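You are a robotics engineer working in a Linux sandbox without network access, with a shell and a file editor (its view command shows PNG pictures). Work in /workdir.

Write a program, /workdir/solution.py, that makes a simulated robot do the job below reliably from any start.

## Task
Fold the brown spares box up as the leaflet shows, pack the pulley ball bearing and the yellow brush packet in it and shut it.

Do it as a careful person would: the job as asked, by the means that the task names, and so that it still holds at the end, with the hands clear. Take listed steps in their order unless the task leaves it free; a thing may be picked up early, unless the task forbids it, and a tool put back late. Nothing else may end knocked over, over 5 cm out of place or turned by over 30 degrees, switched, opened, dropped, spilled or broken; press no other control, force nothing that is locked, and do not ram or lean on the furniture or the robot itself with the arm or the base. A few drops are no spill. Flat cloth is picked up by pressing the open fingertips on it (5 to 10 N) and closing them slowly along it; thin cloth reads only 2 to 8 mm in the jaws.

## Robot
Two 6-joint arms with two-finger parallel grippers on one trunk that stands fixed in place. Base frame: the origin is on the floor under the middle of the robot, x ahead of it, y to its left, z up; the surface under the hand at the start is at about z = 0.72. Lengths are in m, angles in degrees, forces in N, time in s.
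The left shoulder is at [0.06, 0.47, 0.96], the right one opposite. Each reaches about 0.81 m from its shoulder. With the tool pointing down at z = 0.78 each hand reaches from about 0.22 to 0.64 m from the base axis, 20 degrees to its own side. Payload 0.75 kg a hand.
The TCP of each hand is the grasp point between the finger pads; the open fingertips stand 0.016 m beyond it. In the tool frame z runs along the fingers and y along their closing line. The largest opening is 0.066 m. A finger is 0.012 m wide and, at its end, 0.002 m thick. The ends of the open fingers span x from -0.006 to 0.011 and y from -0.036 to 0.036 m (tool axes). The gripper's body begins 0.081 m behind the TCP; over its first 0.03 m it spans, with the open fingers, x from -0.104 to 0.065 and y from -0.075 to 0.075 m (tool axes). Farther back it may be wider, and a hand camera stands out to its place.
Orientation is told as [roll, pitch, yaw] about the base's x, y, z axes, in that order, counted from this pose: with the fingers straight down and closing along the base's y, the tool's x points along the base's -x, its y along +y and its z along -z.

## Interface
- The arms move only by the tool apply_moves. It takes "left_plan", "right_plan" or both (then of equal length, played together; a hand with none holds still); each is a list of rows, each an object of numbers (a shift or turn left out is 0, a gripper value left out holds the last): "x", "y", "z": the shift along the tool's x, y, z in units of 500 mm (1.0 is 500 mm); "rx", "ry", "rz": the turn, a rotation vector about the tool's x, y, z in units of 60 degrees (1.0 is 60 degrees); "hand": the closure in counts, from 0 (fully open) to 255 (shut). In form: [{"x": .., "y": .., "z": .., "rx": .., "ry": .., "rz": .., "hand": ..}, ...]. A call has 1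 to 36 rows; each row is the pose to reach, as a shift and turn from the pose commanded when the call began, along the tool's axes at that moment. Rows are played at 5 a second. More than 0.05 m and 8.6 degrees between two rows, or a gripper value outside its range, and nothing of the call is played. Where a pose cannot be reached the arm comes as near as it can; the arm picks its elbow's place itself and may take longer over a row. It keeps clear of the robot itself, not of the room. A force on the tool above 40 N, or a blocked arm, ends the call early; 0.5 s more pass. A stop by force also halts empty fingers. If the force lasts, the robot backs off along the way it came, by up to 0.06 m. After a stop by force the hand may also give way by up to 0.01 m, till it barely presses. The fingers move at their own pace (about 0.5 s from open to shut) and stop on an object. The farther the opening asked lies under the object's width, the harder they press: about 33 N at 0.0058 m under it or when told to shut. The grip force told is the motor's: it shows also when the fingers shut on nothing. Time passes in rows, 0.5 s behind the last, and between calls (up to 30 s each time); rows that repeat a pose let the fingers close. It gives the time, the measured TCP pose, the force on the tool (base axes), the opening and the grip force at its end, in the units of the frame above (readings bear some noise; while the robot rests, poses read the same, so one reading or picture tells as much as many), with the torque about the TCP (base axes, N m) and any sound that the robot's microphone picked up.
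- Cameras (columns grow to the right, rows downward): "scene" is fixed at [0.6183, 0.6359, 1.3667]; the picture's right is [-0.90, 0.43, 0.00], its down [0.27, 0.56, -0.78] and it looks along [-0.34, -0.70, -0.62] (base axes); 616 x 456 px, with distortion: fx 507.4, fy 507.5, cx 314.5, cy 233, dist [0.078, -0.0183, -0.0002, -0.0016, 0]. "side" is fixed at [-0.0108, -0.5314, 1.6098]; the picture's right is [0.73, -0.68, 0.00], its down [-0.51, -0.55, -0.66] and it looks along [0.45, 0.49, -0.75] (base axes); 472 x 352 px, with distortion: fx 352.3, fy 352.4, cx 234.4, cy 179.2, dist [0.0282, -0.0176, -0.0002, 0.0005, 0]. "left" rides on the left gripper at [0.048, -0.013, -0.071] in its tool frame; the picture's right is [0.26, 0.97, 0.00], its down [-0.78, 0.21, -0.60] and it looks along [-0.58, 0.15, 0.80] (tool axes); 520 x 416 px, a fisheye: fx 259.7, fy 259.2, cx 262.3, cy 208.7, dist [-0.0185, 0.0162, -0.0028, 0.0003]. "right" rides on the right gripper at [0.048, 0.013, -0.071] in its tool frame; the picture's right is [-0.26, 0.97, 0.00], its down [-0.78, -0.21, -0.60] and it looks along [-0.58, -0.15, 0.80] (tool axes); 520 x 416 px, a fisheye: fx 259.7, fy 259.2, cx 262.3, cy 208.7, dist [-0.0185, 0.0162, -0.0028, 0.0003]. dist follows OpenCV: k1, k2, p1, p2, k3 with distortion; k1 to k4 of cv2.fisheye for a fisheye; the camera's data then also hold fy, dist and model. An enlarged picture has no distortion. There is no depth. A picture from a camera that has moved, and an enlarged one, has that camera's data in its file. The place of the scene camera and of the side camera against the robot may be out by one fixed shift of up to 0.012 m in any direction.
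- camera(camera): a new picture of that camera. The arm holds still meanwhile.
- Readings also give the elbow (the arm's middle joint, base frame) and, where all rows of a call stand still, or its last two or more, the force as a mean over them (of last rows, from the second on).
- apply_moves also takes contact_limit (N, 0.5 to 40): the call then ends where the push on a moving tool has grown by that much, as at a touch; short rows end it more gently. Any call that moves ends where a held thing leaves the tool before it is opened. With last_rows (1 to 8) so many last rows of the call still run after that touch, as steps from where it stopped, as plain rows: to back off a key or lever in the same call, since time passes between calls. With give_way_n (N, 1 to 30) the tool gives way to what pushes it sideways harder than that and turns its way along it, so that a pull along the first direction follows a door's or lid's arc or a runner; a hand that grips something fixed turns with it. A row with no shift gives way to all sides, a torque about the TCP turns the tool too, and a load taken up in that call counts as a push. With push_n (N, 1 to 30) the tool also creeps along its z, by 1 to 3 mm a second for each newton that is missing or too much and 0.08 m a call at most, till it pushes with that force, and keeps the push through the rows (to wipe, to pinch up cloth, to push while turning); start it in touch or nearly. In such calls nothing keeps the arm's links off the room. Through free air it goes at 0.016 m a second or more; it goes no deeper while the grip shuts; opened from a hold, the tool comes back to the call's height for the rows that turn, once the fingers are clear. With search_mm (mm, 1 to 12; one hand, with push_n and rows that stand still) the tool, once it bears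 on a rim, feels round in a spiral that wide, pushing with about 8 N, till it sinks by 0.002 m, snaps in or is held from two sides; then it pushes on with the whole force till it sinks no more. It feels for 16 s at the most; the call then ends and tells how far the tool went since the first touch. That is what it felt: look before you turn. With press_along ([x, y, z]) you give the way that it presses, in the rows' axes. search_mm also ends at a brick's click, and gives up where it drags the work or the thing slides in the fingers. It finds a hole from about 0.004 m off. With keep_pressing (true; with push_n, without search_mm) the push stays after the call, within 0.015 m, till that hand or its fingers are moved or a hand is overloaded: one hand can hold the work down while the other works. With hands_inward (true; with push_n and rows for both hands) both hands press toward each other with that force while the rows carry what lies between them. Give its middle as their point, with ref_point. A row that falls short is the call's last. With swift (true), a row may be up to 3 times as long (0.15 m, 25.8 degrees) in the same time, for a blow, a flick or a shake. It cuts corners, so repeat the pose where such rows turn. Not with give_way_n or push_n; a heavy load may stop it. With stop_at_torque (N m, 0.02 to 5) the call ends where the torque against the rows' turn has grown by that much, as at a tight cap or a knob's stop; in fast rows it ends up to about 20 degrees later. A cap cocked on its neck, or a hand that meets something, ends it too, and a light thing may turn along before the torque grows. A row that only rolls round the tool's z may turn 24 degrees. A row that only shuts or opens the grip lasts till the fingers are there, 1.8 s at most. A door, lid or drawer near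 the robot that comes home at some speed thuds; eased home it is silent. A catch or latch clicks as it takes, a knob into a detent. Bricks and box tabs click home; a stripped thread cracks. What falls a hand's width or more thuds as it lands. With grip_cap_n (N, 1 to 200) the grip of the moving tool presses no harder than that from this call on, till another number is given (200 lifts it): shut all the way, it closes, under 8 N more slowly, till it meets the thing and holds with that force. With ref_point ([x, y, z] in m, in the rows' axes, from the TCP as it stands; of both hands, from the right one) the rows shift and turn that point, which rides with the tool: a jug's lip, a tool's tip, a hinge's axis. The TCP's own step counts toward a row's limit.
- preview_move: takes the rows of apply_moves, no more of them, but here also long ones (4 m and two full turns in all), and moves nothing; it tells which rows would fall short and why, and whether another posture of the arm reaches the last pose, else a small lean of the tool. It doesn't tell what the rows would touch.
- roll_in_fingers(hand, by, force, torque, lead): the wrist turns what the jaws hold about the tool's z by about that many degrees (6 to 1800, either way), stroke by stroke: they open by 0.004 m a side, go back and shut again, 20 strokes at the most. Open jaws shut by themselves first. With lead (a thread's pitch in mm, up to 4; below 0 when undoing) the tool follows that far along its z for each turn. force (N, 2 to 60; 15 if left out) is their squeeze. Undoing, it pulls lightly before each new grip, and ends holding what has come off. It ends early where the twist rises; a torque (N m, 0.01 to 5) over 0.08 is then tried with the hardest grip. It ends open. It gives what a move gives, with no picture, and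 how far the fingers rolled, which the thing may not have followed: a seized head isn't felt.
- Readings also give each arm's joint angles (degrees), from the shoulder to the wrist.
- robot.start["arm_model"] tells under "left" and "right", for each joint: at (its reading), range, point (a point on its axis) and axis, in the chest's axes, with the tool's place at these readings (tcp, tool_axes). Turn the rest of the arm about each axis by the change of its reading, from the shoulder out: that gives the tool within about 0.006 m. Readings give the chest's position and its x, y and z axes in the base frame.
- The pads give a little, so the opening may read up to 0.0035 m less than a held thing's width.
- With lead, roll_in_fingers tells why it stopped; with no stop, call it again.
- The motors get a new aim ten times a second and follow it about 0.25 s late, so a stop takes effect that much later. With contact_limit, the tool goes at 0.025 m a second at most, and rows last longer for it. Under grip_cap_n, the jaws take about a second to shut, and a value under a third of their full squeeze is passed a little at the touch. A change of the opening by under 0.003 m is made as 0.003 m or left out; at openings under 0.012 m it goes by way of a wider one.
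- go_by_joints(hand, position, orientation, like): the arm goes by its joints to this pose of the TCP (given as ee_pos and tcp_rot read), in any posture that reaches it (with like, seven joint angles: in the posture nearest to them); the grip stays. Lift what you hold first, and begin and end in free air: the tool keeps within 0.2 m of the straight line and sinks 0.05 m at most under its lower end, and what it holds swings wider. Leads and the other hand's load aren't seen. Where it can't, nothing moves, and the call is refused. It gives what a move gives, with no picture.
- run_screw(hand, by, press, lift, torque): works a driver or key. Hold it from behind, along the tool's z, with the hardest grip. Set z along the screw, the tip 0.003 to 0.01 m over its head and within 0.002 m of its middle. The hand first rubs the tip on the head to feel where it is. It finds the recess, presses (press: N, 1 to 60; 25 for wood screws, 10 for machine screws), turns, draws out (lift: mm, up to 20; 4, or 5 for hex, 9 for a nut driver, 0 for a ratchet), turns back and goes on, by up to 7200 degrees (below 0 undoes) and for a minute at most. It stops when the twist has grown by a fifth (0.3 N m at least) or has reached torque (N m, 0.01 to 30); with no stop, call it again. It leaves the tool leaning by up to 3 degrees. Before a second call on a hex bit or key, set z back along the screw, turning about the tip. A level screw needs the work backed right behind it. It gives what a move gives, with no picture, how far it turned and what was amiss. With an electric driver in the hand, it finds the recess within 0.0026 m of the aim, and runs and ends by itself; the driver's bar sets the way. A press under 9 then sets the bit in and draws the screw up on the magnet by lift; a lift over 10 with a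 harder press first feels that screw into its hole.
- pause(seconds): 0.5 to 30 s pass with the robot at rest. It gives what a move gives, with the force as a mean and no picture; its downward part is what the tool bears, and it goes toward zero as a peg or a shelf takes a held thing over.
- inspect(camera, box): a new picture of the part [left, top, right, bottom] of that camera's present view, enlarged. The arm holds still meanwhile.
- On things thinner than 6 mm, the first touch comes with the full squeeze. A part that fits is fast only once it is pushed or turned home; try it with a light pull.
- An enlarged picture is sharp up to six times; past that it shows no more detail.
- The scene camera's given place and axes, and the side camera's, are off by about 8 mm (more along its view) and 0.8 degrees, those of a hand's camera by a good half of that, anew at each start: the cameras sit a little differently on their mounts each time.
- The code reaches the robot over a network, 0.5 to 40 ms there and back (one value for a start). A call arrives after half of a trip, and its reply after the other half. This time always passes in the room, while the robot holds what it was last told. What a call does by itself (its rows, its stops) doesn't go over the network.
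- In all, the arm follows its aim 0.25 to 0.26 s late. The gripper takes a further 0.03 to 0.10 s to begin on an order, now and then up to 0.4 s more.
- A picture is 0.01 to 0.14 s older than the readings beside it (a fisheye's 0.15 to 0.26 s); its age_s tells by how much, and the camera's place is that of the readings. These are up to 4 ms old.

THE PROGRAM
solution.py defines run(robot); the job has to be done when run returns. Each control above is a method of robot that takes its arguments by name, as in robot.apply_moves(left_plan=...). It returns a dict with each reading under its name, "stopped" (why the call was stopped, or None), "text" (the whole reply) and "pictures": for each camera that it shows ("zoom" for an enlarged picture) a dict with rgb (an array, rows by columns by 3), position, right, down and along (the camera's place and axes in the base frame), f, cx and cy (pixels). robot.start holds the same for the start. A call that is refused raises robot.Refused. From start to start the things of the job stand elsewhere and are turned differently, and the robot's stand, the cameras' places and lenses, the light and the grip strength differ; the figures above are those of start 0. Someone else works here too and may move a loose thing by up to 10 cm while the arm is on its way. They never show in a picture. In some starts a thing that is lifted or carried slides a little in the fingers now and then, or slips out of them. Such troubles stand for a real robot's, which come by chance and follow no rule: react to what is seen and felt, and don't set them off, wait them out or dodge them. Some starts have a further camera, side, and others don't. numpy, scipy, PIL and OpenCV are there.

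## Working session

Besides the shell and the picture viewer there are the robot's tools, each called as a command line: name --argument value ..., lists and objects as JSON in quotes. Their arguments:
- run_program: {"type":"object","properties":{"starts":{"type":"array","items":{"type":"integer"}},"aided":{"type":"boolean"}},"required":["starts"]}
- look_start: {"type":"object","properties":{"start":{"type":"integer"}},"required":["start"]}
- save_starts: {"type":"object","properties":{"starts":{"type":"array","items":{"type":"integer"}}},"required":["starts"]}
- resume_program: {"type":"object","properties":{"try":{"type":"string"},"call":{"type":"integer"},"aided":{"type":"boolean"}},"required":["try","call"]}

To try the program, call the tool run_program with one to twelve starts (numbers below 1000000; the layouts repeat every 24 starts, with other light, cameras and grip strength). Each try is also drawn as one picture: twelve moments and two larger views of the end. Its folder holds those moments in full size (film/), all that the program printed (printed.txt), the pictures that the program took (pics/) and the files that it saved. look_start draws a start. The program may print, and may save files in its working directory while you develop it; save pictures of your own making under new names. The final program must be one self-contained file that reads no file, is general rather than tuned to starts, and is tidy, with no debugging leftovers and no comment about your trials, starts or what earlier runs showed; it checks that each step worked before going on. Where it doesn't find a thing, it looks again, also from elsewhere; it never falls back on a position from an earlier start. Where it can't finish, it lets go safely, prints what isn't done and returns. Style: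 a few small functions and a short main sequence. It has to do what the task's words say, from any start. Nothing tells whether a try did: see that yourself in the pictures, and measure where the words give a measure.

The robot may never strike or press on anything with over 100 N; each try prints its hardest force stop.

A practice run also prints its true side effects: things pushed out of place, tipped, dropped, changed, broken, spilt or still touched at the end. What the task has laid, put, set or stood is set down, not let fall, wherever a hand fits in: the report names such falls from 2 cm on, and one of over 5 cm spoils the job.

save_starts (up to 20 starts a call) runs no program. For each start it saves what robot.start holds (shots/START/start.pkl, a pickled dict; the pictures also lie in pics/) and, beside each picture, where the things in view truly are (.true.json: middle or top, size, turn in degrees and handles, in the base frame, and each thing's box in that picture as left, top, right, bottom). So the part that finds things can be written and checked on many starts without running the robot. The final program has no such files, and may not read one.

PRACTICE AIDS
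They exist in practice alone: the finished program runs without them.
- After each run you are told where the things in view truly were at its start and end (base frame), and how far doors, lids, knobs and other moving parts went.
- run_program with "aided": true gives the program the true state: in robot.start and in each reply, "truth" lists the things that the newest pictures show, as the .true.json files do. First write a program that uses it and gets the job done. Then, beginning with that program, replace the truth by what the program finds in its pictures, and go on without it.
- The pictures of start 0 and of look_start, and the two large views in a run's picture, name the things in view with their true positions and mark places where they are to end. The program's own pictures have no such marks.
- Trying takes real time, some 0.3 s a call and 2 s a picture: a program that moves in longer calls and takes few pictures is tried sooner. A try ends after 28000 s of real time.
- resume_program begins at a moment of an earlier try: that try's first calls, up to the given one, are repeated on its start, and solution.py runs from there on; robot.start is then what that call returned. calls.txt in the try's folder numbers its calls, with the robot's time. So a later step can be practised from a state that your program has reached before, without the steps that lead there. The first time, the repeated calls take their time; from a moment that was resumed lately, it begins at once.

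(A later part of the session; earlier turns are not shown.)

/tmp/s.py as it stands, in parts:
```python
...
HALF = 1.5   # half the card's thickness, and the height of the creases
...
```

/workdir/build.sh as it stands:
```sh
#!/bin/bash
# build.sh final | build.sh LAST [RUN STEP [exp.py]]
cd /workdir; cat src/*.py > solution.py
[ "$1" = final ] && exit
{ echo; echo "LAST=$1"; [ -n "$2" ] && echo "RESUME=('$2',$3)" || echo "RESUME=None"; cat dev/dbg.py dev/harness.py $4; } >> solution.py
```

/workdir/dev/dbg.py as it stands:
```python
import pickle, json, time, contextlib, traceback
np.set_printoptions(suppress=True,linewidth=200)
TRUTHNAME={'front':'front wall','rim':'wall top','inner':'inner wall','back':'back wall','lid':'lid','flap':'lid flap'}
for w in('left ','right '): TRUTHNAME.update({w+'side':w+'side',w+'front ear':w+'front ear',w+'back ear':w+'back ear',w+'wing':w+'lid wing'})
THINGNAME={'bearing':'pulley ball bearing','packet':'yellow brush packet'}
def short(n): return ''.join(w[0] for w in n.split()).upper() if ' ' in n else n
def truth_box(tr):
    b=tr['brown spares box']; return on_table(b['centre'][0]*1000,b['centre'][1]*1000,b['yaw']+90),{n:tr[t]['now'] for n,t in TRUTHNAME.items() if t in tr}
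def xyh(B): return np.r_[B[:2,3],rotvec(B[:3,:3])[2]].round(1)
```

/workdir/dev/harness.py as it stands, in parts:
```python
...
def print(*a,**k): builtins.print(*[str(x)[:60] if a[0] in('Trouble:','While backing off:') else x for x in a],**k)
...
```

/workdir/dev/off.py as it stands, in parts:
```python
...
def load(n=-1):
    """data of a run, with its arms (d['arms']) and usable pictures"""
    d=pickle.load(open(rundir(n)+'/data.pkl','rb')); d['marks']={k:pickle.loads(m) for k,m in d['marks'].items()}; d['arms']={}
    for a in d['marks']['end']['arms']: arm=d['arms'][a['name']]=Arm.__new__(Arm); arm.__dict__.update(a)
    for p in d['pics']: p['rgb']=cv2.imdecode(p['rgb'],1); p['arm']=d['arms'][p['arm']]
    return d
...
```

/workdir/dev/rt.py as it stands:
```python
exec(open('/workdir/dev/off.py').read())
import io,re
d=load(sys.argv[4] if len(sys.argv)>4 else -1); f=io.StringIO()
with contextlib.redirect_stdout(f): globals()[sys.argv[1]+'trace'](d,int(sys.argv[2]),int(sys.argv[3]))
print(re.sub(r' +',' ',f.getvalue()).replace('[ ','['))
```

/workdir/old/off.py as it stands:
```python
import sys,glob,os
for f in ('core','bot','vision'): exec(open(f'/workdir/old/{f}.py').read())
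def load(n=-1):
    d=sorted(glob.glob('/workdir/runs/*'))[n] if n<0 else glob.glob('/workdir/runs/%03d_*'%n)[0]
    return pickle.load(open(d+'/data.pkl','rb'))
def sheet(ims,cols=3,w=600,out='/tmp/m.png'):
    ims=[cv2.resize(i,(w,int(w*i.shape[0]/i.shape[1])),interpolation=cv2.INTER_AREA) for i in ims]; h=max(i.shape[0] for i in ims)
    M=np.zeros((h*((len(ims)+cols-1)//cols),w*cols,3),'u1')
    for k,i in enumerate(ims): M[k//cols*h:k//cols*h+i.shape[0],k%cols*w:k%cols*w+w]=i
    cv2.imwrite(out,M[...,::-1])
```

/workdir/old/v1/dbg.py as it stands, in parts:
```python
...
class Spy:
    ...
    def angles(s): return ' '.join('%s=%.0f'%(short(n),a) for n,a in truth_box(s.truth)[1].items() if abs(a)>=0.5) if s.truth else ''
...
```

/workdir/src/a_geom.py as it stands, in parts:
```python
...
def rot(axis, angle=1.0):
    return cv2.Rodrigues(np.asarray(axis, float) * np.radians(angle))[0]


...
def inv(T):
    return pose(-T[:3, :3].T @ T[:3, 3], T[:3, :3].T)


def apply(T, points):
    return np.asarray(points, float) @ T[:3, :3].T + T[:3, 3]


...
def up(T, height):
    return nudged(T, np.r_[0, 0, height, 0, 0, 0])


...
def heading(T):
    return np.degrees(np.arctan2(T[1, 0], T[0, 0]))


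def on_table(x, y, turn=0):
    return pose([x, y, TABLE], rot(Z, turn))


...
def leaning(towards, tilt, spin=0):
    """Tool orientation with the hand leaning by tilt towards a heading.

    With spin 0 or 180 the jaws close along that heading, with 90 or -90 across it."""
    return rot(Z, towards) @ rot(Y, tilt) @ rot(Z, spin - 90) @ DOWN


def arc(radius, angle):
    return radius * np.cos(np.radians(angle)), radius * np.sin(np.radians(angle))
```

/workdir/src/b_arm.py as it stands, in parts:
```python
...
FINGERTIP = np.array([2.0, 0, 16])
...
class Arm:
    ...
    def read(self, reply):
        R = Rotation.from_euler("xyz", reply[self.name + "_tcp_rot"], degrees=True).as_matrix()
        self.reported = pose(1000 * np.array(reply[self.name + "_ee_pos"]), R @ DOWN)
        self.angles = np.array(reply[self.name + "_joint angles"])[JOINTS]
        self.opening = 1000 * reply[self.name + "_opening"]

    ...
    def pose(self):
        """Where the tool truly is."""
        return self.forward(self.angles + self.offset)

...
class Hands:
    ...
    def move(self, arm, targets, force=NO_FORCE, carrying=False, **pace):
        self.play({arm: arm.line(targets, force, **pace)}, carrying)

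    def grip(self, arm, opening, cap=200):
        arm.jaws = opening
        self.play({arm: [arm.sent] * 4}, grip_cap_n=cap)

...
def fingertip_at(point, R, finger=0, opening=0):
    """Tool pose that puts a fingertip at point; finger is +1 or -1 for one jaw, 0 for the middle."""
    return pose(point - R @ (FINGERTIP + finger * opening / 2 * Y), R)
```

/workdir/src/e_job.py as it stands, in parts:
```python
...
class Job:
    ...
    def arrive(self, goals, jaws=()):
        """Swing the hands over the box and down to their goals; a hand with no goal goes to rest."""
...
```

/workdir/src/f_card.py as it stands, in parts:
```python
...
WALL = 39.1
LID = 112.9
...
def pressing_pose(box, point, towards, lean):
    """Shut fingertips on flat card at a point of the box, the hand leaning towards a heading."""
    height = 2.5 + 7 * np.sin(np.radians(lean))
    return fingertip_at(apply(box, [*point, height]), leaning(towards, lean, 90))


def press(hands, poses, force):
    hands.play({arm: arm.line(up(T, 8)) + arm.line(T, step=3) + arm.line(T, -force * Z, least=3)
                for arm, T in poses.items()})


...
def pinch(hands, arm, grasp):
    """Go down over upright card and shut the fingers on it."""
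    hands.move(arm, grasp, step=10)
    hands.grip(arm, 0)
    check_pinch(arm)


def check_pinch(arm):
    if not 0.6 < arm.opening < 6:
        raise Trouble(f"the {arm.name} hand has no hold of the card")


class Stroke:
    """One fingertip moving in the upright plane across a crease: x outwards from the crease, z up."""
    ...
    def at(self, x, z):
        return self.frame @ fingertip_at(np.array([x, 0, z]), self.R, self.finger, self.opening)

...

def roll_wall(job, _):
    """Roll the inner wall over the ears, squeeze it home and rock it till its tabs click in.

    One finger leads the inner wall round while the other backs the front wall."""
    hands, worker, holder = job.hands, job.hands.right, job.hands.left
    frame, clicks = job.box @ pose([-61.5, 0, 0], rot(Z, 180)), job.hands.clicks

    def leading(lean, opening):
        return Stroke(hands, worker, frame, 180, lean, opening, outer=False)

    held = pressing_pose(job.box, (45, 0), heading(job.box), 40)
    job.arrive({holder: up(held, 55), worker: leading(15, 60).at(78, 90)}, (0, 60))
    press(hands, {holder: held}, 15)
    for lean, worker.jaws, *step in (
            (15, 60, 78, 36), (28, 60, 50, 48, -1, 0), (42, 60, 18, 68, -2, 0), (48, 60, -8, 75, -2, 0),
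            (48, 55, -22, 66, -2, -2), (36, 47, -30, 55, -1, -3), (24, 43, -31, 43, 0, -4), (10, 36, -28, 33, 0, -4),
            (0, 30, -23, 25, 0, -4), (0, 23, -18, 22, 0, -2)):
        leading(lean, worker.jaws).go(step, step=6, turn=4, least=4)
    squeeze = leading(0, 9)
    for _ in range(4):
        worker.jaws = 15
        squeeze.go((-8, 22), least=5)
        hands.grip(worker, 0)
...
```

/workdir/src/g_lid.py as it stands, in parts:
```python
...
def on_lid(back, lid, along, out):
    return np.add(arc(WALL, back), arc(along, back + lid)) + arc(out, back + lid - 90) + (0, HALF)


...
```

```bash
cd /workdir; python dev/rt.py roll 291 306 062_start31; echo; python dev/rt.py roll 304 319 062_start32;  echo; python dev/rt.py roll 306 322 062_start25; grep -h "look" runs/062_start{26,30,31,32,25}/log.txt | grep -E "#(263|280|287|300|302) "
```

```text
291 lead [81 35] [79 36] trail [139 19] F [-1 5] op60 | 40 10 2 ear 90 hinge [34 32] edge [56 61] [342 23 90] t 0 
292 lead [52 46] [51 48] trail [105 18] F [0 4] op60 | 47 11 3 ear 90 hinge [30 36] edge [48 68] [342 23 90] t 0 
293 lead [19 65] [19 68] trail [64 25] F [1 5] op60 | 72 12 3 ear 90 hinge [13 45] edge [14 82] [343 23 90] t 0 
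294 lead [-8 74] [-7 75] trail [32 30] F [6 6] op60 | 90 15 6 ear 91 hinge [-2 47] edge [-15 81] [343 23 90] t 0 
295 lead [-21 65] [-21 66] trail [16 24] F [8 8] op55 | 93 29 13 ear 106 hinge [-6 46] edge [-32 72] [343 23 90] t 0 
296 lead [-27 55] [-29 55] trail [11 28] F [8 5] op47 | 94 49 14 ear 113 hinge [-8 45] edge [-42 59] [343 23 90] t 0 
297 lead [-30 45] [-30 43] trail [10 27] F [12 13] op43 | 93 56 28 ear 111 hinge [-8 44] edge [-45 45] [343 23 90] t 0 
298 lead [-30 43] [-26 33] trail [5 36] F [15 20] op35 | 93 59 31 ear 111 hinge [-8 44] edge [-44 42] [343 23 90] t 0 
299 lead [-29 42] [-22 25] trail [0 41] F [13 22] op30 | 92 59 35 ear 111 hinge [-8 44] edge [-44 40] [343 23 90] t 0 
300 lead [-29 41] [-20 22] trail [0 40] F [6 23] op29 | 92 58 39 ear 110 hinge [-7 44] edge [-43 38] [343 23 90] t 0 
301 lead [-23 41] [-14 22] trail [1 41] F [-5 12] op24 | 92 54 48 ear 109 hinge [-7 44] edge [-42 36] [343 23 90] t 0 
302 lead [-18 41] [-12 22] trail [0 41] F [0 13] op18 | 92 52 54 ear 108 hinge [-7 45] edge [-41 33] [343 23 90] t 0 
303 lead [-18 41] [-12 22] trail [0 41] F [10 11] op19 | 92 54 54 ear 108 hinge [-7 44] edge [-41 33] [343 23 90] t 0 
304 lead [-24 41] [-16 11] trail [4 40] F [-3 2] op28 | 91 56 47 ear 100 hinge [-6 44] edge [-42 36] [343 23 90] t 0 
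305 lead [-25 42] [-24 41] trail [4 41] F [-1 -1] op28 | 91 55 44 ear 93 hinge [-6 44] edge [-42 38] [343 23 90] t 0 
306 lead [-35 43] [-34 42] trail [13 41] F [0 -2] op48 | 91 53 43 ear 93 hinge [-6 45] edge [-42 41] [343 23 90] t 0 


304 lead [82 37] [82 36] trail [140 21] F [-2 5] op60 | 42 9 0 ear 89 hinge [34 33] edge [57 61] [334 24 91] t 0 
305 lead [53 47] [54 48] trail [106 19] F [-1 5] op60 | 48 10 1 ear 89 hinge [29 37] edge [48 68] [334 24 91] t 0 
306 lead [21 65] [22 68] trail [66 25] F [0 4] op60 | 74 11 1 ear 89 hinge [12 46] edge [14 82] [334 24 91] t 0 
307 lead [-7 76] [-4 75] trail [33 31] F [6 5] op60 | 91 16 5 ear 92 hinge [-3 47] edge [-16 81] [334 24 91] t 0 
308 lead [-19 65] [-18 66] trail [18 24] F [8 8] op55 | 94 30 12 ear 111 hinge [-7 46] edge [-33 72] [334 24 91] t 0 
309 lead [-27 56] [-26 55] trail [11 28] F [7 4] op47 | 95 50 12 ear 116 hinge [-9 44] edge [-43 59] [334 24 91] t 0 
310 lead [-29 48] [-28 43] trail [11 30] F [9 15] op43 | 95 53 28 ear 116 hinge [-9 44] edge [-45 47] [334 24 91] t 0 
311 lead [-28 45] [-24 33] trail [7 39] F [14 21] op36 | 94 50 37 ear 116 hinge [-9 44] edge [-45 44] [334 24 91] t 0 
312 lead [-28 45] [-19 25] trail [0 44] F [13 24] op28 | 94 49 40 ear 116 hinge [-8 45] edge [-45 42] [334 24 91] t 0 
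313 lead [-28 44] [-16 22] trail [-1 43] F [0 27] op27 | 94 51 40 ear 116 hinge [-8 44] edge [-45 42] [334 24 91] t 0 
314 lead [-21 45] [-9 22] trail [-2 45] F [-8 12] op18 | 94 55 34 ear 116 hinge [-8 44] edge [-45 42] [334 24 91] t 0 
315 lead [-10 46] [0 22] trail [-10 46] F [-2 13] op0 | 93 61 24 ear 119 hinge [-8 43] edge [-45 44] [334 24 91] t 0 
316 lead [-10 46] [0 22] trail [-10 46] F [-2 15] op0 | 93 61 24 ear 119 hinge [-8 43] edge [-45 44] [334 24 91] t 0 
317 lead [-11 47] [0 11] trail [-10 47] F [-4 2] op1 | 92 62 24 ear 104 hinge [-7 44] edge [-44 45] [334 24 91] t 0 
318 lead [-10 48] [-10 47] trail [-10 48] F [3 -1] op0 | 92 58 24 ear 103 hinge [-7 44] edge [-44 48] [334 24 91] t 0 
319 lead [-20 48] [-21 47] trail [0 47] F [0 0] op21 | 92 57 26 ear 103 hinge [-7 44] edge [-44 47] [334 24 91] t 0 


306 lead [77 35] [76 36] trail [135 20] F [-2 4] op60 | 40 8 11 ear 89 hinge [35 32] edge [54 63] [336 17 90] t 0 
307 lead [46 47] [48 48] trail [99 19] F [-1 3] op60 | 45 9 12 ear 89 hinge [32 35] edge [47 68] [336 17 90] t 0 
308 lead [13 66] [16 68] trail [58 26] F [0 3] op60 | 70 11 13 ear 89 hinge [15 45] edge [12 81] [336 17 90] t 0 
309 lead [-11 73] [-10 75] trail [29 29] F [7 5] op60 | 86 13 16 ear 89 hinge [1 47] edge [-14 80] [336 17 90] t 0 
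310 lead [-25 65] [-24 66] trail [12 24] F [9 7] op55 | 91 23 26 ear 91 hinge [-3 47] edge [-32 70] [336 17 90] t 0 
311 lead [-32 55] [-32 55] trail [6 27] F [7 1] op47 | 92 40 30 ear 104 hinge [-6 46] edge [-41 57] [336 17 90] t 0 
312 lead [-34 42] [-33 43] trail [5 24] F [7 8] op43 | 91 64 31 ear 99 hinge [-7 43] edge [-43 40] [336 17 90] t 0 
313 lead [-34 35] [-30 33] trail [2 29] F [10 8] op36 | 91 63 47 ear 98 hinge [-7 44] edge [-41 31] [336 17 90] t 0 
314 lead [-26 25] [-25 25] trail [4 25] F [9 6] op30 | 87 87 47 ear 90 hinge [-5 41] edge [-32 17] [336 17 90] t 0 
315 lead [-23 23] [-20 22] trail [-1 23] F [1 1] op23 | 89 94 48 ear 90 hinge [-6 40] edge [-29 12] [336 17 90] t 0 
316 lead [-23 23] [-20 22] trail [0 23] F [0 4] op23 | 89 94 48 ear 90 hinge [-6 40] edge [-29 12] [336 17 90] t 0 
317 lead [-18 24] [-14 22] trail [-1 24] F [-16 -8] op17 | 90 97 57 ear 90 hinge [-7 40] edge [-23 7] [336 17 90] t 0 
318 lead [-18 25] [-15 22] trail [-2 25] F [-14 -8] op16 | 89 97 58 ear 90 hinge [-6 40] edge [-22 7] [337 16 90] t 1 
319 lead [-18 25] [-15 22] trail [-1 25] F [-14 -8] op16 | 89 97 59 ear 90 hinge [-6 40] edge [-22 7] [337 16 90] t 1 
320 lead [-20 17] [-16 11] trail [-1 17] F [7 6] op19 | 89 98 58 ear 89 hinge [-6 40] edge [-21 7] [337 16 90] t 0 
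321 lead [-19 17] [-15 11] trail [-1 17] F [5 3] op18 | 88 96 60 ear 89 hinge [-6 40] edge [-21 7] [337 16 90] t 0 
322 lead [-17 18] [-14 11] trail [-1 18] F [15 7] op16 | 88 83 81 ear 89 hinge [-5 42] edge [-16 7] [337 16 90] t 0 

  #287 look [334.2  20.5  90.4] off [ 1.2 -4.5 -0.6] pur 0.99 front=6(5) rim=-1(7) inner=11(1) LBE=90(85) LFE=89(85)
```

```bash
cd /workdir; python dev/rt.py roll 308 319 062_start29; echo; python dev/rt.py roll 337 352 062_start32; cat src/a_geom.py | sed -n 1,106p | grep -n -A8 "def leaning\|def arc\|def about\|def between"; sed -n 1,45p src/c_blank.py
```

```text
308 lead [84 35] [82 36] trail [141 19] F [-1 4] op60 | 33 27 3 ear 88 hinge [36 28] edge [54 61] [340 23 91] t 0 
309 lead [54 47] [54 48] trail [107 19] F [-1 4] op60 | 37 29 3 ear 88 hinge [34 31] edge [47 66] [341 23 91] t 0 
310 lead [21 67] [22 68] trail [65 27] F [1 4] op59 | 62 35 5 ear 88 hinge [17 43] edge [9 79] [341 23 91] t 0 
311 lead [-5 74] [-4 75] trail [35 30] F [6 5] op59 | 78 41 6 ear 88 hinge [5 46] edge [-16 76] [341 23 91] t 0 
312 lead [-20 65] [-18 66] trail [17 25] F [6 4] op55 | 84 51 9 ear 89 hinge [-1 45] edge [-31 66] [341 23 91] t 0 
313 lead [-27 57] [-26 55] trail [10 30] F [5 2] op47 | 91 57 11 ear 94 hinge [-6 44] edge [-40 57] [341 23 91] t 0 
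314 lead [-28 42] [-28 43] trail [12 24] F [6 5] op43 | 88 82 14 ear 93 hinge [-5 42] edge [-42 40] [341 23 91] t 0 
315 lead [-25 33] [-25 33] trail [11 26] F [8 7] op36 | 87 98 15 ear 90 hinge [-5 40] edge [-39 28] [341 23 91] t 0 
316 lead [-23 27] [-20 25] trail [9 27] F [9 8] op31 | 87 98 28 ear 90 hinge [-5 40] edge [-36 20] [341 23 91] t 0 
317 lead [-14 23] [-14 22] trail [8 24] F [5 1] op21 | 89 98 48 ear 90 hinge [-6 40] edge [-27 10] [341 23 91] t 0 
318 lead [-15 23] [-15 22] trail [7 23] F [6 6] op22 | 89 98 48 ear 90 hinge [-6 40] edge [-27 10] [341 22 91] t 0 
319 lead [-10 23] [-9 22] trail [7 24] F [-10 -5] op17 | 90 97 57 ear 90 hinge [-7 40] edge [-22 7] [341 23 91] t 0 


337 lead [-5 174] [-3 174] trail [61 174] F [10 0] op66 | 54 33 19 ear 89 hinge [23 40] edge [14 75] [334 22 90] t 0 
338 lead [-6 174] [-3 174] trail [60 174] F [9 0] op66 | 54 33 19 ear 89 hinge [23 40] edge [14 75] [334 22 90] t 0 
340 lead [-6 174] [-3 174] trail [60 174] F [9 1] op66 | 54 33 19 ear 89 hinge [23 40] edge [14 75] [334 22 90] t 0 
342 lead [83 87] [82 90] trail [140 72] F [-1 4] op59 | 54 33 19 ear 89 hinge [23 40] edge [14 75] [334 22 90] t 0 
343 lead [82 87] [81 90] trail [139 72] F [-1 4] op59 | 54 33 19 ear 89 hinge [24 40] edge [14 75] [335 21 90] t 0 
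344 lead [82 34] [81 36] trail [139 18] F [-2 4] op59 | 54 33 19 ear 89 hinge [24 40] edge [14 75] [334 21 90] t 0 
345 lead [52 45] [53 48] trail [104 18] F [-2 4] op59 | 54 33 19 ear 89 hinge [24 40] edge [14 75] [334 21 90] t 0 
346 lead [20 66] [21 68] trail [64 27] F [0 4] op59 | 57 33 19 ear 89 hinge [21 41] edge [9 76] [334 21 90] t 0 
347 lead [-7 74] [-5 75] trail [32 30] F [5 6] op59 | 74 35 19 ear 89 hinge [9 45] edge [-14 74] [334 21 90] t 0 
348 lead [-21 64] [-19 66] trail [16 23] F [7 6] op55 | 79 46 24 ear 89 hinge [3 45] edge [-28 64] [334 21 90] t 0 
349 lead [-29 53] [-27 55] trail [9 26] F [2 -2] op47 | 86 54 28 ear 90 hinge [-2 45] edge [-38 53] [334 21 90] t 0 
350 lead [-30 41] [-29 43] trail [10 23] F [7 6] op44 | 86 66 36 ear 92 hinge [-3 44] edge [-39 39] [335 21 90] t 0 
351 lead [-28 33] [-25 33] trail [8 27] F [9 5] op36 | 86 78 40 ear 90 hinge [-4 42] edge [-37 28] [335 21 90] t 0 
352 lead [-22 25] [-20 25] trail [9 25] F [10 6] op30 | 88 95 39 ear 89 hinge [-6 40] edge [-33 15] [335 21 90] t 0 

55:def about(point, axis, angle):
56-    R = rot(axis, angle)
57-    return pose(point - R @ point, R)
58-
59-
60-def nudged(T, d):
61-    """T shifted by d[:3] and turned about its own origin by the rotation vector d[3:]."""
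62-    return pose(T[:3, 3] + d[:3], rot(d[3:]) @ T[:3, :3])
63-
--
70:def between(A, B, count):
71-    return [nudged(A, gap(A, B) * share) for share in np.linspace(0, 1, count)]
72-
73-
74-def up(T, height):
75-    return nudged(T, np.r_[0, 0, height, 0, 0, 0])
76-
77-
78-def apart(A, B):
--
96:def leaning(towards, tilt, spin=0):
97-    """Tool orientation with the hand leaning by tilt towards a heading.
98-
99-    With spin 0 or 180 the jaws close along that heading, with 90 or -90 across it."""
100-    return rot(Z, towards) @ rot(Y, tilt) @ rot(Z, spin - 90) @ DOWN
101-
102-
103:def arc(radius, angle):
104-    return radius * np.cos(np.radians(angle)), radius * np.sin(np.radians(angle))
105-
106-
# ---------------------------------------------------------------- the blank

HALF = 1.5   # half the card's thickness, and the height of the creases


def panel_table():
    """name: (parent, a point on the crease, crease axis, convex outline when flat)."""
    def across(u0, v0, u1, v1):
        return [(u0, v0), (u0, -v0), (u1, -v1), (u1, v1)]

    panels = {
        "floor": (None, (0, 0), X, across(-61.5, 81.5, 61.5, 81.5)),
        "front": ("floor", (-61.5, 0), Y, across(-100.6, 82.9, -61.5, 82.9)),
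        "rim": ("front", (-100.6, 0), Y, across(-107.4, 79, -100.6, 79)),
        "inner": ("rim", (-107.4, 0), Y, across(-144, 75.8, -107.4, 78.6)),
        "back": ("floor", (61.5, 0), -Y, across(61.5, 81.5, 100.6, 81.5)),
        "lid": ("back", (100.6, 0), -Y, across(100.6, 78.2, 213.5, 78.2)),
        "flap": ("lid", (213.5, 0), -Y, across(213.5, 72.7, 244.5, 60.8))}
    for s, side in ((1, "left "), (-1, "right ")):
        for name, parent, (u, v), axis, outline in (
                ("side", "floor", (0, 81.5), s * X, [(-58.5, 120.6), (-58.5, 81.5), (58.5, 81.5), (58.5, 120.6)]),
                ("front ear", side + "side", (-58.2, 0), Y,
                 [(-108.2, 108.4), (-108.2, 84.8), (-58.2, 84.8), (-58.2, 118.7), (-88.1, 118.7)]),
                ("back ear", side + "side", (58.2, 0), -Y,
                 [(58.2, 119), (58.2, 85.3), (104.2, 85.3), (104.2, 109), (84.3, 119)]),
                ("wing", "lid", (0, 77), s * X, [(106.6, 77), (207, 77), (194.9, 108.6), (140.8, 108.6),
                                                 (128.7, 102.3), (118.7, 95.7), (111.8, 89.4), (107.8, 83.5)]),
                ("tab", "inner", (0, 0), Y, [(-146.8, 60.3), (-146.8, 29.5), (-144, 27.5), (-144, 62.1)])):
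            panels[side + name] = (parent, (u, s * v), axis, [(a, s * b) for a, b in outline[::s]])
    return panels


PANELS = panel_table()
CORNERS = np.array([[(u, v, HALF) for u, v in (outline + outline[-1:] * 4)[:8]] for *_, outline in PANELS.values()])


def panel_frames(angles):
    """Pose of every panel in the box frame, for crease angles given by name."""
    frames = {None: np.eye(4)}
    for name, (parent, point, axis, _) in PANELS.items():
        angle = angles.get(name, 0)
        frames[name] = frames[parent] @ about(np.array([*point, HALF]), axis, angle) if angle else frames[parent]
    return np.array([frames[name] for name in PANELS])
```

```bash
cd /workdir; python - <<'E'
p='src/f_card.py'; s=open(p).read()
old=s[s.index("def roll_wall(job, _):"):s.index("    for lean, worker.jaws, *step in (")]
new='''def crease_rim(hands, frame, front, slope):
    """Pinch the inner wall and the rim together and bend them over, so that the rim's crease will give first."""
    def holding(slope, depth=1.5):
        x, z = np.add(arc(WALL, front), arc(depth, slope))
        return frame @ fingertip_at(np.array([x, 0, z + HALF]), leaning(0, 90 - slope, 180))

    hands.move(hands.right, holding(slope, 60))
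    pinch(hands, hands.right, holding(slope))
    hands.move(hands.right, [holding(a) for a in (front + 40, front + 68, front + 68, front + 40)], turn=4, least=3)
    check_pinch(hands.right)
    hands.grip(hands.right, 60)
    hands.move(hands.right, holding(front + 40, 60), step=10)


def roll_wall(job, _):
    """Roll the inner wall over the ears, squeeze it home and rock it till its tabs click in.

    One finger leads the inner wall round while the other backs the front wall."""
    hands, worker, holder = job.hands, job.hands.right, job.hands.left
    frame, clicks = job.box @ pose([-61.5, 0, 0], rot(Z, 180)), job.hands.clicks
    front, bend = job.angles["front"], job.angles["rim"] + job.angles["inner"]

    def leading(lean, opening):
        return Stroke(hands, worker, frame, 180, lean, opening, outer=False)

    held = pressing_pose(job.box, (45, 0), heading(job.box), 40)
    job.arrive({holder: up(held, 55), worker: leading(15, 40).at(70, 105)}, (0, 40))
    press(hands, {holder: held}, 15)
    if bend < 45:
        crease_rim(hands, frame, front, front + 0.9 * bend)
'''
s=s.replace(old,new).replace("            (15, 60, 78, 36), (28,","            (15, 60, 78, 90), (15, 60, 78, 36), (28,")
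open(p,'w').write(s)
E
./build.sh 9 062_start26 9
```

```text
(no output)
```

```bash
cd /workdir; grep -A14 "^STEP 10" runs/062_start25/log.txt | head -8;  grep -A8 "^STEP 10" runs/062_start{43,38,24,29,32}/log.txt | grep look | grep flap | cut -c6-120; python - <<'E'
exec(open('/workdir/dev/off.py').read())
import io,re
for r,a,b in (('062_start25',535,545),('062_start43',490,500),('062_start24',459,468),('062_start29',509,518)):
    d=load(r); print(r); L=d['arms']['left']
    for e in d['log']:
        if a<=e['n']<=b and 'left_opening' in e:
            L.read(e); F=on_table(*e['truth'][0])@pose([61.5,0,0]); t=e['truth'][1]; bb,l,f=t['back'],t['lid'],t['flap']; root=on_lid(bb,l,LID,0)
            tp=lambda T,k: apply(inv(F)@T,FINGERTIP+k*33*Y)[::2].round().astype(int)
            print(e['n'],'lo',tp(L.pose,1),tp(e['goal']['left'][0],1),'| %.0f %.0f %.0f'%(bb,l,f),root.round(),(root+arc(31,bb+l+f)).round(),e['truth'][0].round(),e['truth'][2])
E
```

```text
STEP 10 fold up the flap call 338 t=698
  #350 look [335.8 -22.4  84. ] off [1.8 1.6 0. ] pur 0.99 
  #368 look [336.2 -21.6  84.1] off [2.2 1.4 0.1] pur 0.99 flap=7(7)
  #387 look [336.  -22.3  84.3] off [2.  1.7 0.3] pur 0.99 flap=32(34)
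  #400 look [336.2 -21.4  84.3] off [2.2 1.6 0.3] pur 0.99 flap=63(67)
STEP 11 fold up the right wing call 400 t=806
  #412 look [278.4  80.6 -12.3] off [1.4 0.6 0.7] pur 0.99 
  #430 look [279.1  80.6 -12.5] off [2.1 0.6 0.5] pur 0.99 RW=5(7)
062_start43/log.txt-  #339 look [335.1 -23.4  85.2] off [ 0.1 -3.4 -0.8] pur 0.99 flap=9(7) LBE=90(85)
062_start43/log.txt-  #358 look [336.1 -23.6  85.6] off [ 0.1 -3.6 -0.4] pur 0.99 flap=32(30) LBE=90(85)
062_start43/log.txt-  #371 look [336.5 -24.5  86.1] off [-0.5 -3.5  0.1] pur 0.99 flap=61(65) LBE=90(85)
062_start38/log.txt-  #347 look [334.4 -23.   85.6] off [3.4 0.  0.6] pur 0.99 flap=5(5)
062_start38/log.txt-  #365 look [334.7 -23.2  85.7] off [ 3.7 -0.2  0.7] pur 0.99 flap=27(30)
062_start38/log.txt-  #378 look [334.7 -22.8  85.7] off [ 3.7 -0.8  0.7] pur 0.99 flap=42(46)
062_start24/log.txt-  #328 look [337.4 -22.8  84.6] off [ 0.4  0.2 -0.4] pur 0.99 flap=17(17) LBE=90(85)
062_start24/log.txt-  #341 look [337.3 -21.9  84.6] off [-0.7  0.1 -0.4] pur 0.99 flap=47(50) LBE=90(85)
062_start29/log.txt-  #372 look [337.3 -23.7  84.9] off [-1.7 -5.7 -1.1] pur 0.99 flap=9(8)
062_start29/log.txt-  #391 look [337.2 -23.9  85.1] off [-1.8 -4.9 -0.9] pur 0.99 flap=36(34)
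062_start32/log.txt-  #405 look [334.5 -22.5  84.3] off [ 1.5 -4.5 -0.7] pur 0.99 flap=13(7) LBE=90(85)
062_start32/log.txt-  #423 look [335.1 -20.6  84.5] off [ 1.1 -3.6 -0.5] pur 1.00 flap=39(31) LBE=90(85)
062_start32/log.txt-  #435 look [277.4  78.6 -12.2] off [ 2.4 -3.4 -0.2] pur 0.98 flap=38(31) LBE=90(85) LS=83(88)
062_start32/log.txt-  #454 look [278.2  78.1 -12.4] off [ 3.2 -3.9 -0.4] pur 0.98 RW=26(27) flap=38(31) LBE=90(85) 
062_start32/log.txt-  #468 look [277.9  78.2 -12.2] off [ 1.9 -3.8 -0.2] pur 0.98 RW=91(91) flap=37(31) LBE=90(85) 
062_start25
535 lo [308 253] [307 251] | 0 -0 66 [152.   2.] [164.  30.] [303.   1.  79.] 0
536 lo [308 252] [307 251] | 0 -0 66 [152.   2.] [164.  30.] [303.   1.  79.] 0
537 lo [308 252] [307 251] | 0 -0 66 [152.   2.] [164.  30.] [303.   1.  79.] 0
538 lo [110 176] [112 174] | 0 -0 66 [152.   2.] [164.  30.] [303.   1.  79.] 0
539 lo [109 176] [112 174] | 0 -0 66 [152.   2.] [164.  30.] [303.   1.  79.] 0
541 lo [109 176] [112 174] | 0 -0 66 [152.   2.] [164.  30.] [303.   1.  79.] 0
543 lo [193  66] [193  70] | 0 -0 66 [152.   2.] [164.  30.] [303.   1.  79.] 0
544 lo [193  66] [193  70] | 0 -0 66 [152.   2.] [164.  30.] [303.   1.  79.] 0
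545 lo [194  66] [194  70] | 0 -0 66 [152.   1.] [164.  30.] [303.   0.  79.] 0
062_start43
490 lo [304 251] [302 251] | 0 -0 65 [152.   2.] [165.  30.] [308.   5.  79.] 0
491 lo [304 251] [302 251] | 0 -0 65 [152.   2.] [165.  30.] [308.   5.  79.] 0
492 lo [304 252] [302 251] | 0 -0 65 [152.   2.] [165.  30.] [308.   5.  79.] 0
493 lo [107 174] [107 174] | 0 -0 65 [152.   2.] [165.  30.] [308.   5.  79.] 0
494 lo [106 174] [107 174] | 0 -0 65 [152.   2.] [165.  30.] [308.   5.  79.] 0
496 lo [106 174] [107 174] | 0 -0 65 [152.   2.] [165.  30.] [308.   5.  79.] 0
498 lo [188  67] [188  70] | 0 -0 65 [152.   2.] [165.  30.] [308.   5.  79.] 0
499 lo [188  67] [188  70] | 0 -0 65 [152.   2.] [165.  30.] [308.   5.  79.] 0
500 lo [188  67] [188  70] | 0 -0 65 [152.   2.] [165.  30.] [307.   5.  80.] 0
062_start24
459 lo [307 254] [306 251] | 0 0 50 [152.   2.] [172.  25.] [308.   1.  79.] 0
460 lo [307 254] [306 251] | 0 0 50 [152.   2.] [172.  25.] [308.   1.  79.] 0
461 lo [307 254] [306 251] | 0 0 50 [152.   2.] [172.  25.] [308.   1.  79.] 0
462 lo [112 174] [112 174] | 0 0 50 [152.   2.] [172.  25.] [308.   1.  79.] 0
463 lo [111 173] [112 174] | 0 0 50 [152.   2.] [172.  25.] [308.   1.  79.] 0
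465 lo [111 173] [112 174] | 0 0 50 [152.   2.] [172.  25.] [308.   1.  79.] 0
467 lo [193  67] [191  70] | 0 0 50 [152.   2.] [172.  25.] [308.   1.  79.] 0
468 lo [193  67] [191  70] | 0 0 50 [152.   2.] [172.  25.] [308.   1.  79.] 0
062_start29
509 lo [303 252] [302 251] | 0 -0 34 [152.   2.] [178.  19.] [309.   5.  80.] 0
510 lo [303 252] [302 251] | 0 -0 34 [152.   2.] [178.  19.] [309.   5.  80.] 0
511 lo [304 252] [302 251] | 0 -0 34 [152.   2.] [178.  19.] [309.   5.  80.] 0
512 lo [110 174] [109 174] | 0 -0 34 [152.   2.] [178.  19.] [309.   5.  80.] 0
513 lo [108 173] [109 174] | 0 -0 34 [152.   2.] [178.  19.] [309.   5.  80.] 0
515 lo [108 173] [109 174] | 0 -0 34 [152.   2.] [178.  19.] [309.   5.  80.] 0
517 lo [186  67] [185  70] | 0 -0 34 [152.   2.] [178.  19.] [309.   5.  80.] 0
518 lo [186  67] [185  70] | 0 -0 34 [152.   2.] [178.  19.] [309.   5.  80.] 0
```

resume_program --try "062_start26" --call 264 --aided true

```text
start 26: the program ran to its end; ended at 1028 s after 261 calls; force stops 2, the hardest at 42 N; side effects: none; picture: runs/063_start26/film.png
truly, at the start (base frame, m): brown spares box middle [0.382, 0.117, 0.721], turned -118.0 degrees; pulley ball bearing middle [0.453, 0.305, 0.731], turned 26.0 degrees; brown spares box inside top [0.384, 0.116, 0.723], turned -118.0 degrees; yellow brush packet middle [0.482, -0.14, 0.731], turned 180.0 degrees; brown spares box left front ear middle [0.357, 0.244, 0.721], turned to -0.0 degrees (shut 90.0, open 0.0); brown spares box right back ear middle [0.406, -0.01, 0.721], turned to 0.0 degrees (shut 90.0, open 0.0); brown spares box right side middle [0.335, 0.027, 0.721], turned to 0.0 degrees (shut 90.0, open 0.0); brown spares box left side middle [0.43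, 0.206, 0.721], turned to 0.0 degrees (shut 90.0, open 0.0); brown spares box right lid wing middle [0.481, -0.039, 0.721], turned to 0.0 degrees (shut 90.0, open 0.0); brown spares box inner wall middle [0.27, 0.176, 0.721], turned to 0.0 degrees (shut 90.0, open 0.0); brown spares box wall top middle [0.29, 0.165, 0.721], turned to -0.0 degrees (shut 90.0, open 0.0); brown spares box front wall middle [0.31, 0.155, 0.721], turned to -0.0 degrees (shut 90.0, open 0.0); brown spares box right front ear middle [0.262, 0.066, 0.721], turned to -0.0 degrees (shut 90.0, open 0.0); brown spares box back wall middle [0.454, 0.078, 0.721], turned to -0.0 degrees (shut 90.0, open 0.0); brown spares box left back ear middle [0.501, 0.168, 0.721], turned to 0.0 degrees (shut 90.0, open 0.0); brown spares box lid middle [0.521, 0.043, 0.721], turned to -0.0 degrees (shut 90.0, open 0.0)
truly, at the end (base frame, m): brown spares box middle [0.341, 0.007, 0.721], turned 3.0 degrees; pulley ball bearing middle [0.474, 0.352, 0.731], turned 26.0 degrees; brown spares box inside top [0.341, 0.009, 0.723], turned 3.0 degrees; yellow brush packet middle [0.523, -0.237, 0.731], turned 179.0 degrees; brown spares box lid flap middle [0.328, 0.235, 0.722], turned to 0.4 degrees (shut 90.0, open 0.0); brown spares box lid middle [0.332, 0.164, 0.722], turned to 0.1 degrees (shut 90.0, open 0.0); brown spares box right lid wing middle [0.423, 0.172, 0.722], turned to 0.1 degrees (shut 90.0, open 0.0); brown spares box left lid wing middle [0.241, 0.161, 0.722], turned to 0.4 degrees (shut 90.0, open 0.0); brown spares box wall top middle [0.346, -0.082, 0.754], turned to 23.6 degrees (shut 90.0, open 0.0); brown spares box inner wall middle [0.346, -0.068, 0.768], turned to 71.7 degrees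 (shut 90.0, open 0.0); brown spares box back wall middle [0.336, 0.088, 0.722], turned to 0.0 degrees (shut 90.0, open 0.0); brown spares box right back ear middle [0.398, 0.07, 0.742], turned to 85.7 degrees (shut 90.0, open 0.0); brown spares box front wall middle [0.346, -0.068, 0.736], turned to 47.3 degrees (shut 90.0, open 0.0); brown spares box left back ear middle [0.277, 0.063, 0.743], turned to 86.0 degrees (shut 90.0, open 0.0); brown spares box left front ear middle [0.286, -0.057, 0.743], turned to 84.3 degrees (shut 90.0, open 0.0); brown spares box right front ear middle [0.403, -0.048, 0.742], turned to 88.5 degrees (shut 90.0, open 0.0)
truly, parts that move: brown spares box left front ear turns from 90 (shut) to 0 (open) degrees: -0 at the start, -25.5 to 149.8 on the way, 84.3 at the end; brown spares box right back ear turns from 90 (shut) to 0 (open) degrees: 0 at the start, -27.8 to 150.6 on the way, 85.7 at the end; brown spares box right side turns from 90 (shut) to 0 (open) degrees: 0 at the start, 0 to 145.9 on the way, 86.2 at the end; brown spares box left side turns from 90 (shut) to 0 (open) degrees: 0 at the start, -0.1 to 145.1 on the way, 84.7 at the end; brown spares box right lid wing turns from 90 (shut) to 0 (open) degrees: 0 at the start, 0 to 0.1 on the way, 0.1 at the end; brown spares box inner wall turns from 90 (shut) to 0 (open) degrees: 0 at the start, 0 to 121.6 on the way, 71.7 at the end; brown spares box wall top turns from 90 (shut) to 0 (open) degrees: -0 at the start, -0 to 66.7 on the way, 23.6 at the end; brown spares box front wall turns from 90 (shut) to 0 (open) degrees: -0 at the start, -0.2 to 90.8 on the way, 47.3 at the end
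```

```bash
cd /workdir; cat runs/063*/log.txt; python dev/rt.py roll 266 300
```

```text
STEP 9 roll the inner wall in call 264 t=570
  #319 look [343.9  35.6  89.9] off [ 0.9  1.6 -0.1] pur 0.99 front=55(51) rim=-2(12) inner=28(22)
Trouble: the right arm cannot reach [346. -39. 768.]
  #334 look [344.8  34.8  89.8] off [ 1.8  1.8 -0.2] pur 0.99 front=53(51) rim=17(14) inner=11(21)
Trouble: the right arm cannot reach [346. -42. 768.]
  #349 look [344.8  35.1  89.8] off [ 0.8  1.1 -0.2] pur 0.99 front=51(51) rim=29(16) inner=-0(20)
  #361 look [335.7  17.9  89.8] off [ 0.7  0.9 -0.2] pur 0.98 rim=29(16) inner=-0(20)
  * call 379 stopped row 4 (right hand): the held thing left the tool; the commanded 
  * call 382 stopped row 3 (right hand): the held thing left the tool; the commanded 
  #420 look [337.8  -2.3  90.9] off [ 1.8  1.7 -0.1] pur 0.99 front=56(52) rim=-0(34) inner=111(72)
  #432 look [334.9  18.2  90.3] off [1.9 2.2 0.3] pur 0.99 rim=-1(34) inner=110(72)
  * call 475 stopped row 5 (right hand): the held thing left the tool; the commanded 
  #484 look [335.8   5.4  91.2] off [0.8 2.4 0.2] pur 0.99 front=47(44) rim=-11(24) inner=102(72) LBE=90(86) LFE=89(83)
  * call 492 stopped row 4 (right hand): the force on the tool passed its limit at 40
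Trouble: stopped in row 4 (right hand): the force on the tool passed 
  #504 look [339.    6.4  92.1] off [1.  1.4 0.1] pur 0.99 front=47(45) rim=7(24) inner=91(72) LBE=90(86) LFE=89(84)
  * call 512 stopped row 4 (right hand): the force on the tool passed its limit at 42
Trouble: stopped in row 4 (right hand): the force on the tool passed 
  #524 look [342.8   8.1  93.4] off [1.8 1.1 0.4] pur 0.99 front=51(47) rim=1(24) inner=93(72) LBE=90(86) LFE=89(84)
Not done roll the inner wall in
calls 525 sim 1028 real 501 cpu 10 22:03:24
END front=47 rim=24 inner=72 back=0 lid=0 flap=0 LS=85 LFE=84 LBE=86 LW=0 RS=86 RFE=88 RBE=86 RW=0
266 lead [70 101] [68 105] trail [109 91] F [-1 3] op40 | 34 4 27 ear 88 hinge [38 27] edge [54 61] [338 18 90] t 0 
267 lead [47 83] [45 86] trail [80 62] F [-1 3] op40 | 34 4 27 ear 88 hinge [38 27] edge [54 61] [338 18 90] t 0 
268 lead [14 35] [13 36] trail [47 14] F [6 5] op40 | 34 4 27 ear 88 hinge [38 27] edge [54 61] [338 17 90] t 0 
269 lead [28 25] [28 26] trail [30 24] F [8 9] op3 | 37 16 12 ear 88 hinge [35 30] edge [51 64] [339 17 90] t 0 
270 lead [28 28] [28 26] trail [30 27] F [-8 -4] op2 | 39 34 9 ear 88 hinge [32 33] edge [37 69] [339 17 90] t 0 
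271 lead [0 33] [0 33] trail [58 19] F [-9 -6] op60 | 39 22 21 ear 88 hinge [34 32] edge [38 69] [339 17 90] t 0 
272 lead [15 90] [14 90] trail [73 75] F [-9 -6] op60 | 39 22 21 ear 88 hinge [34 32] edge [38 69] [339 17 90] t 0 
273 lead [75 90] [75 90] trail [133 74] F [-9 -4] op60 | 39 22 21 ear 88 hinge [34 32] edge [38 69] [339 17 90] t 0 
274 lead [77 35] [75 36] trail [135 19] F [-1 4] op60 | 39 22 21 ear 88 hinge [34 32] edge [38 69] [339 17 90] t 0 
275 lead [47 47] [47 48] trail [100 19] F [-1 3] op60 | 39 22 21 ear 88 hinge [34 32] edge [38 69] [339 17 90] t 0 
276 lead [14 67] [15 68] trail [59 27] F [-1 4] op60 | 57 24 30 ear 88 hinge [22 41] edge [9 75] [339 17 90] t 0 
277 lead [-12 74] [-11 75] trail [28 30] F [5 5] op60 | 71 27 33 ear 88 hinge [12 45] edge [-12 73] [339 17 90] t 0 
278 lead [-21 62] [-23 66] trail [16 21] F [8 6] op55 | 51 22 29 ear 88 hinge [27 38] edge [19 74] [341 19 90] t 0 
279 lead [-28 48] [-31 55] trail [11 21] F [6 -2] op48 | 62 22 29 ear 88 hinge [19 43] edge [5 77] [341 19 90] t 0 
280 lead [-27 36] [-32 43] trail [13 18] F [9 4] op44 | 57 22 29 ear 88 hinge [22 41] edge [11 76] [341 19 90] t 0 
281 lead [-23 25] [-29 33] trail [12 19] F [13 2] op36 | 65 22 29 ear 88 hinge [17 44] edge [1 77] [341 19 90] t 0 
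282 lead [-18 19] [-24 25] trail [12 20] F [14 4] op30 | 70 22 29 ear 88 hinge [13 45] edge [-6 77] [341 19 90] t 0 
283 lead [-14 17] [-19 22] trail [9 17] F [1 4] op24 | 74 22 29 ear 88 hinge [10 46] edge [-11 76] [341 19 90] t 0 
284 lead [-8 17] [-12 22] trail [7 17] F [-14 -9] op15 | 77 18 25 ear 88 hinge [8 46] edge [-10 78] [341 19 90] t 0 
285 lead [-1 18] [-6 22] trail [1 18] F [-7 -1] op2 | 88 3 10 ear 89 hinge [1 47] edge [-6 83] [341 19 90] t 0 
286 lead [-2 18] [-6 22] trail [1 18] F [-2 0] op2 | 88 3 10 ear 89 hinge [1 47] edge [-6 83] [341 19 90] t 1 
287 lead [-1 4] [-6 11] trail [2 4] F [0 0] op4 | 84 8 17 ear 89 hinge [4 47] edge [-8 82] [341 19 90] t 0 
288 lead [-1 5] [-5 11] trail [1 5] F [2 0] op2 | 88 4 13 ear 89 hinge [1 47] edge [-8 83] [341 19 90] t 0 
289 lead [-1 8] [-5 11] trail [1 8] F [16 2] op2 | 87 3 11 ear 89 hinge [2 47] edge [-5 83] [341 19 90] t 2 
290 lead [-1 7] [-5 11] trail [1 7] F [-14 -3] op2 | 87 3 12 ear 89 hinge [2 47] edge [-6 83] [341 19 90] t 1 
291 lead [-6 17] [-12 22] trail [9 17] F [0 -8] op15 | 75 12 21 ear 89 hinge [11 46] edge [-1 81] [341 19 90] t 0 
292 lead [-2 20] [-6 22] trail [0 20] F [-4 -1] op2 | 88 1 11 ear 89 hinge [2 47] edge [-5 83] [341 18 90] t 1 
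293 lead [-2 20] [-7 22] trail [0 20] F [2 -7] op2 | 87 2 11 ear 89 hinge [2 47] edge [-5 83] [341 18 90] t 1 
294 lead [-3 4] [-7 11] trail [1 4] F [2 -1] op4 | 84 8 18 ear 89 hinge [4 47] edge [-8 82] [341 18 90] t 0 
295 lead [-2 4] [-6 11] trail [0 4] F [4 -1] op2 | 88 3 13 ear 89 hinge [1 47] edge [-8 83] [341 18 90] t 0 
296 lead [-2 9] [-6 11] trail [0 9] F [15 3] op2 | 87 2 12 ear 89 hinge [2 47] edge [-5 83] [341 18 90] t 2 
297 lead [-2 6] [-6 11] trail [0 6] F [-14 -9] op2 | 88 2 13 ear 89 hinge [2 47] edge [-6 83] [342 18 90] t 1 
298 lead [-6 17] [-13 22] trail [9 17] F [0 -8] op15 | 75 11 21 ear 89 hinge [10 46] edge [-1 81] [342 18 90] t 0 
299 lead [-1 19] [-6 22] trail [1 19] F [-8 -2] op2 | 88 1 12 ear 89 hinge [1 47] edge [-5 83] [342 18 90] t 1 
300 lead [-2 20] [-7 22] trail [1 20] F [4 -7] op2 | 88 1 12 ear 89 hinge [2 47] edge [-5 83] [342 18 90] t 1 
```

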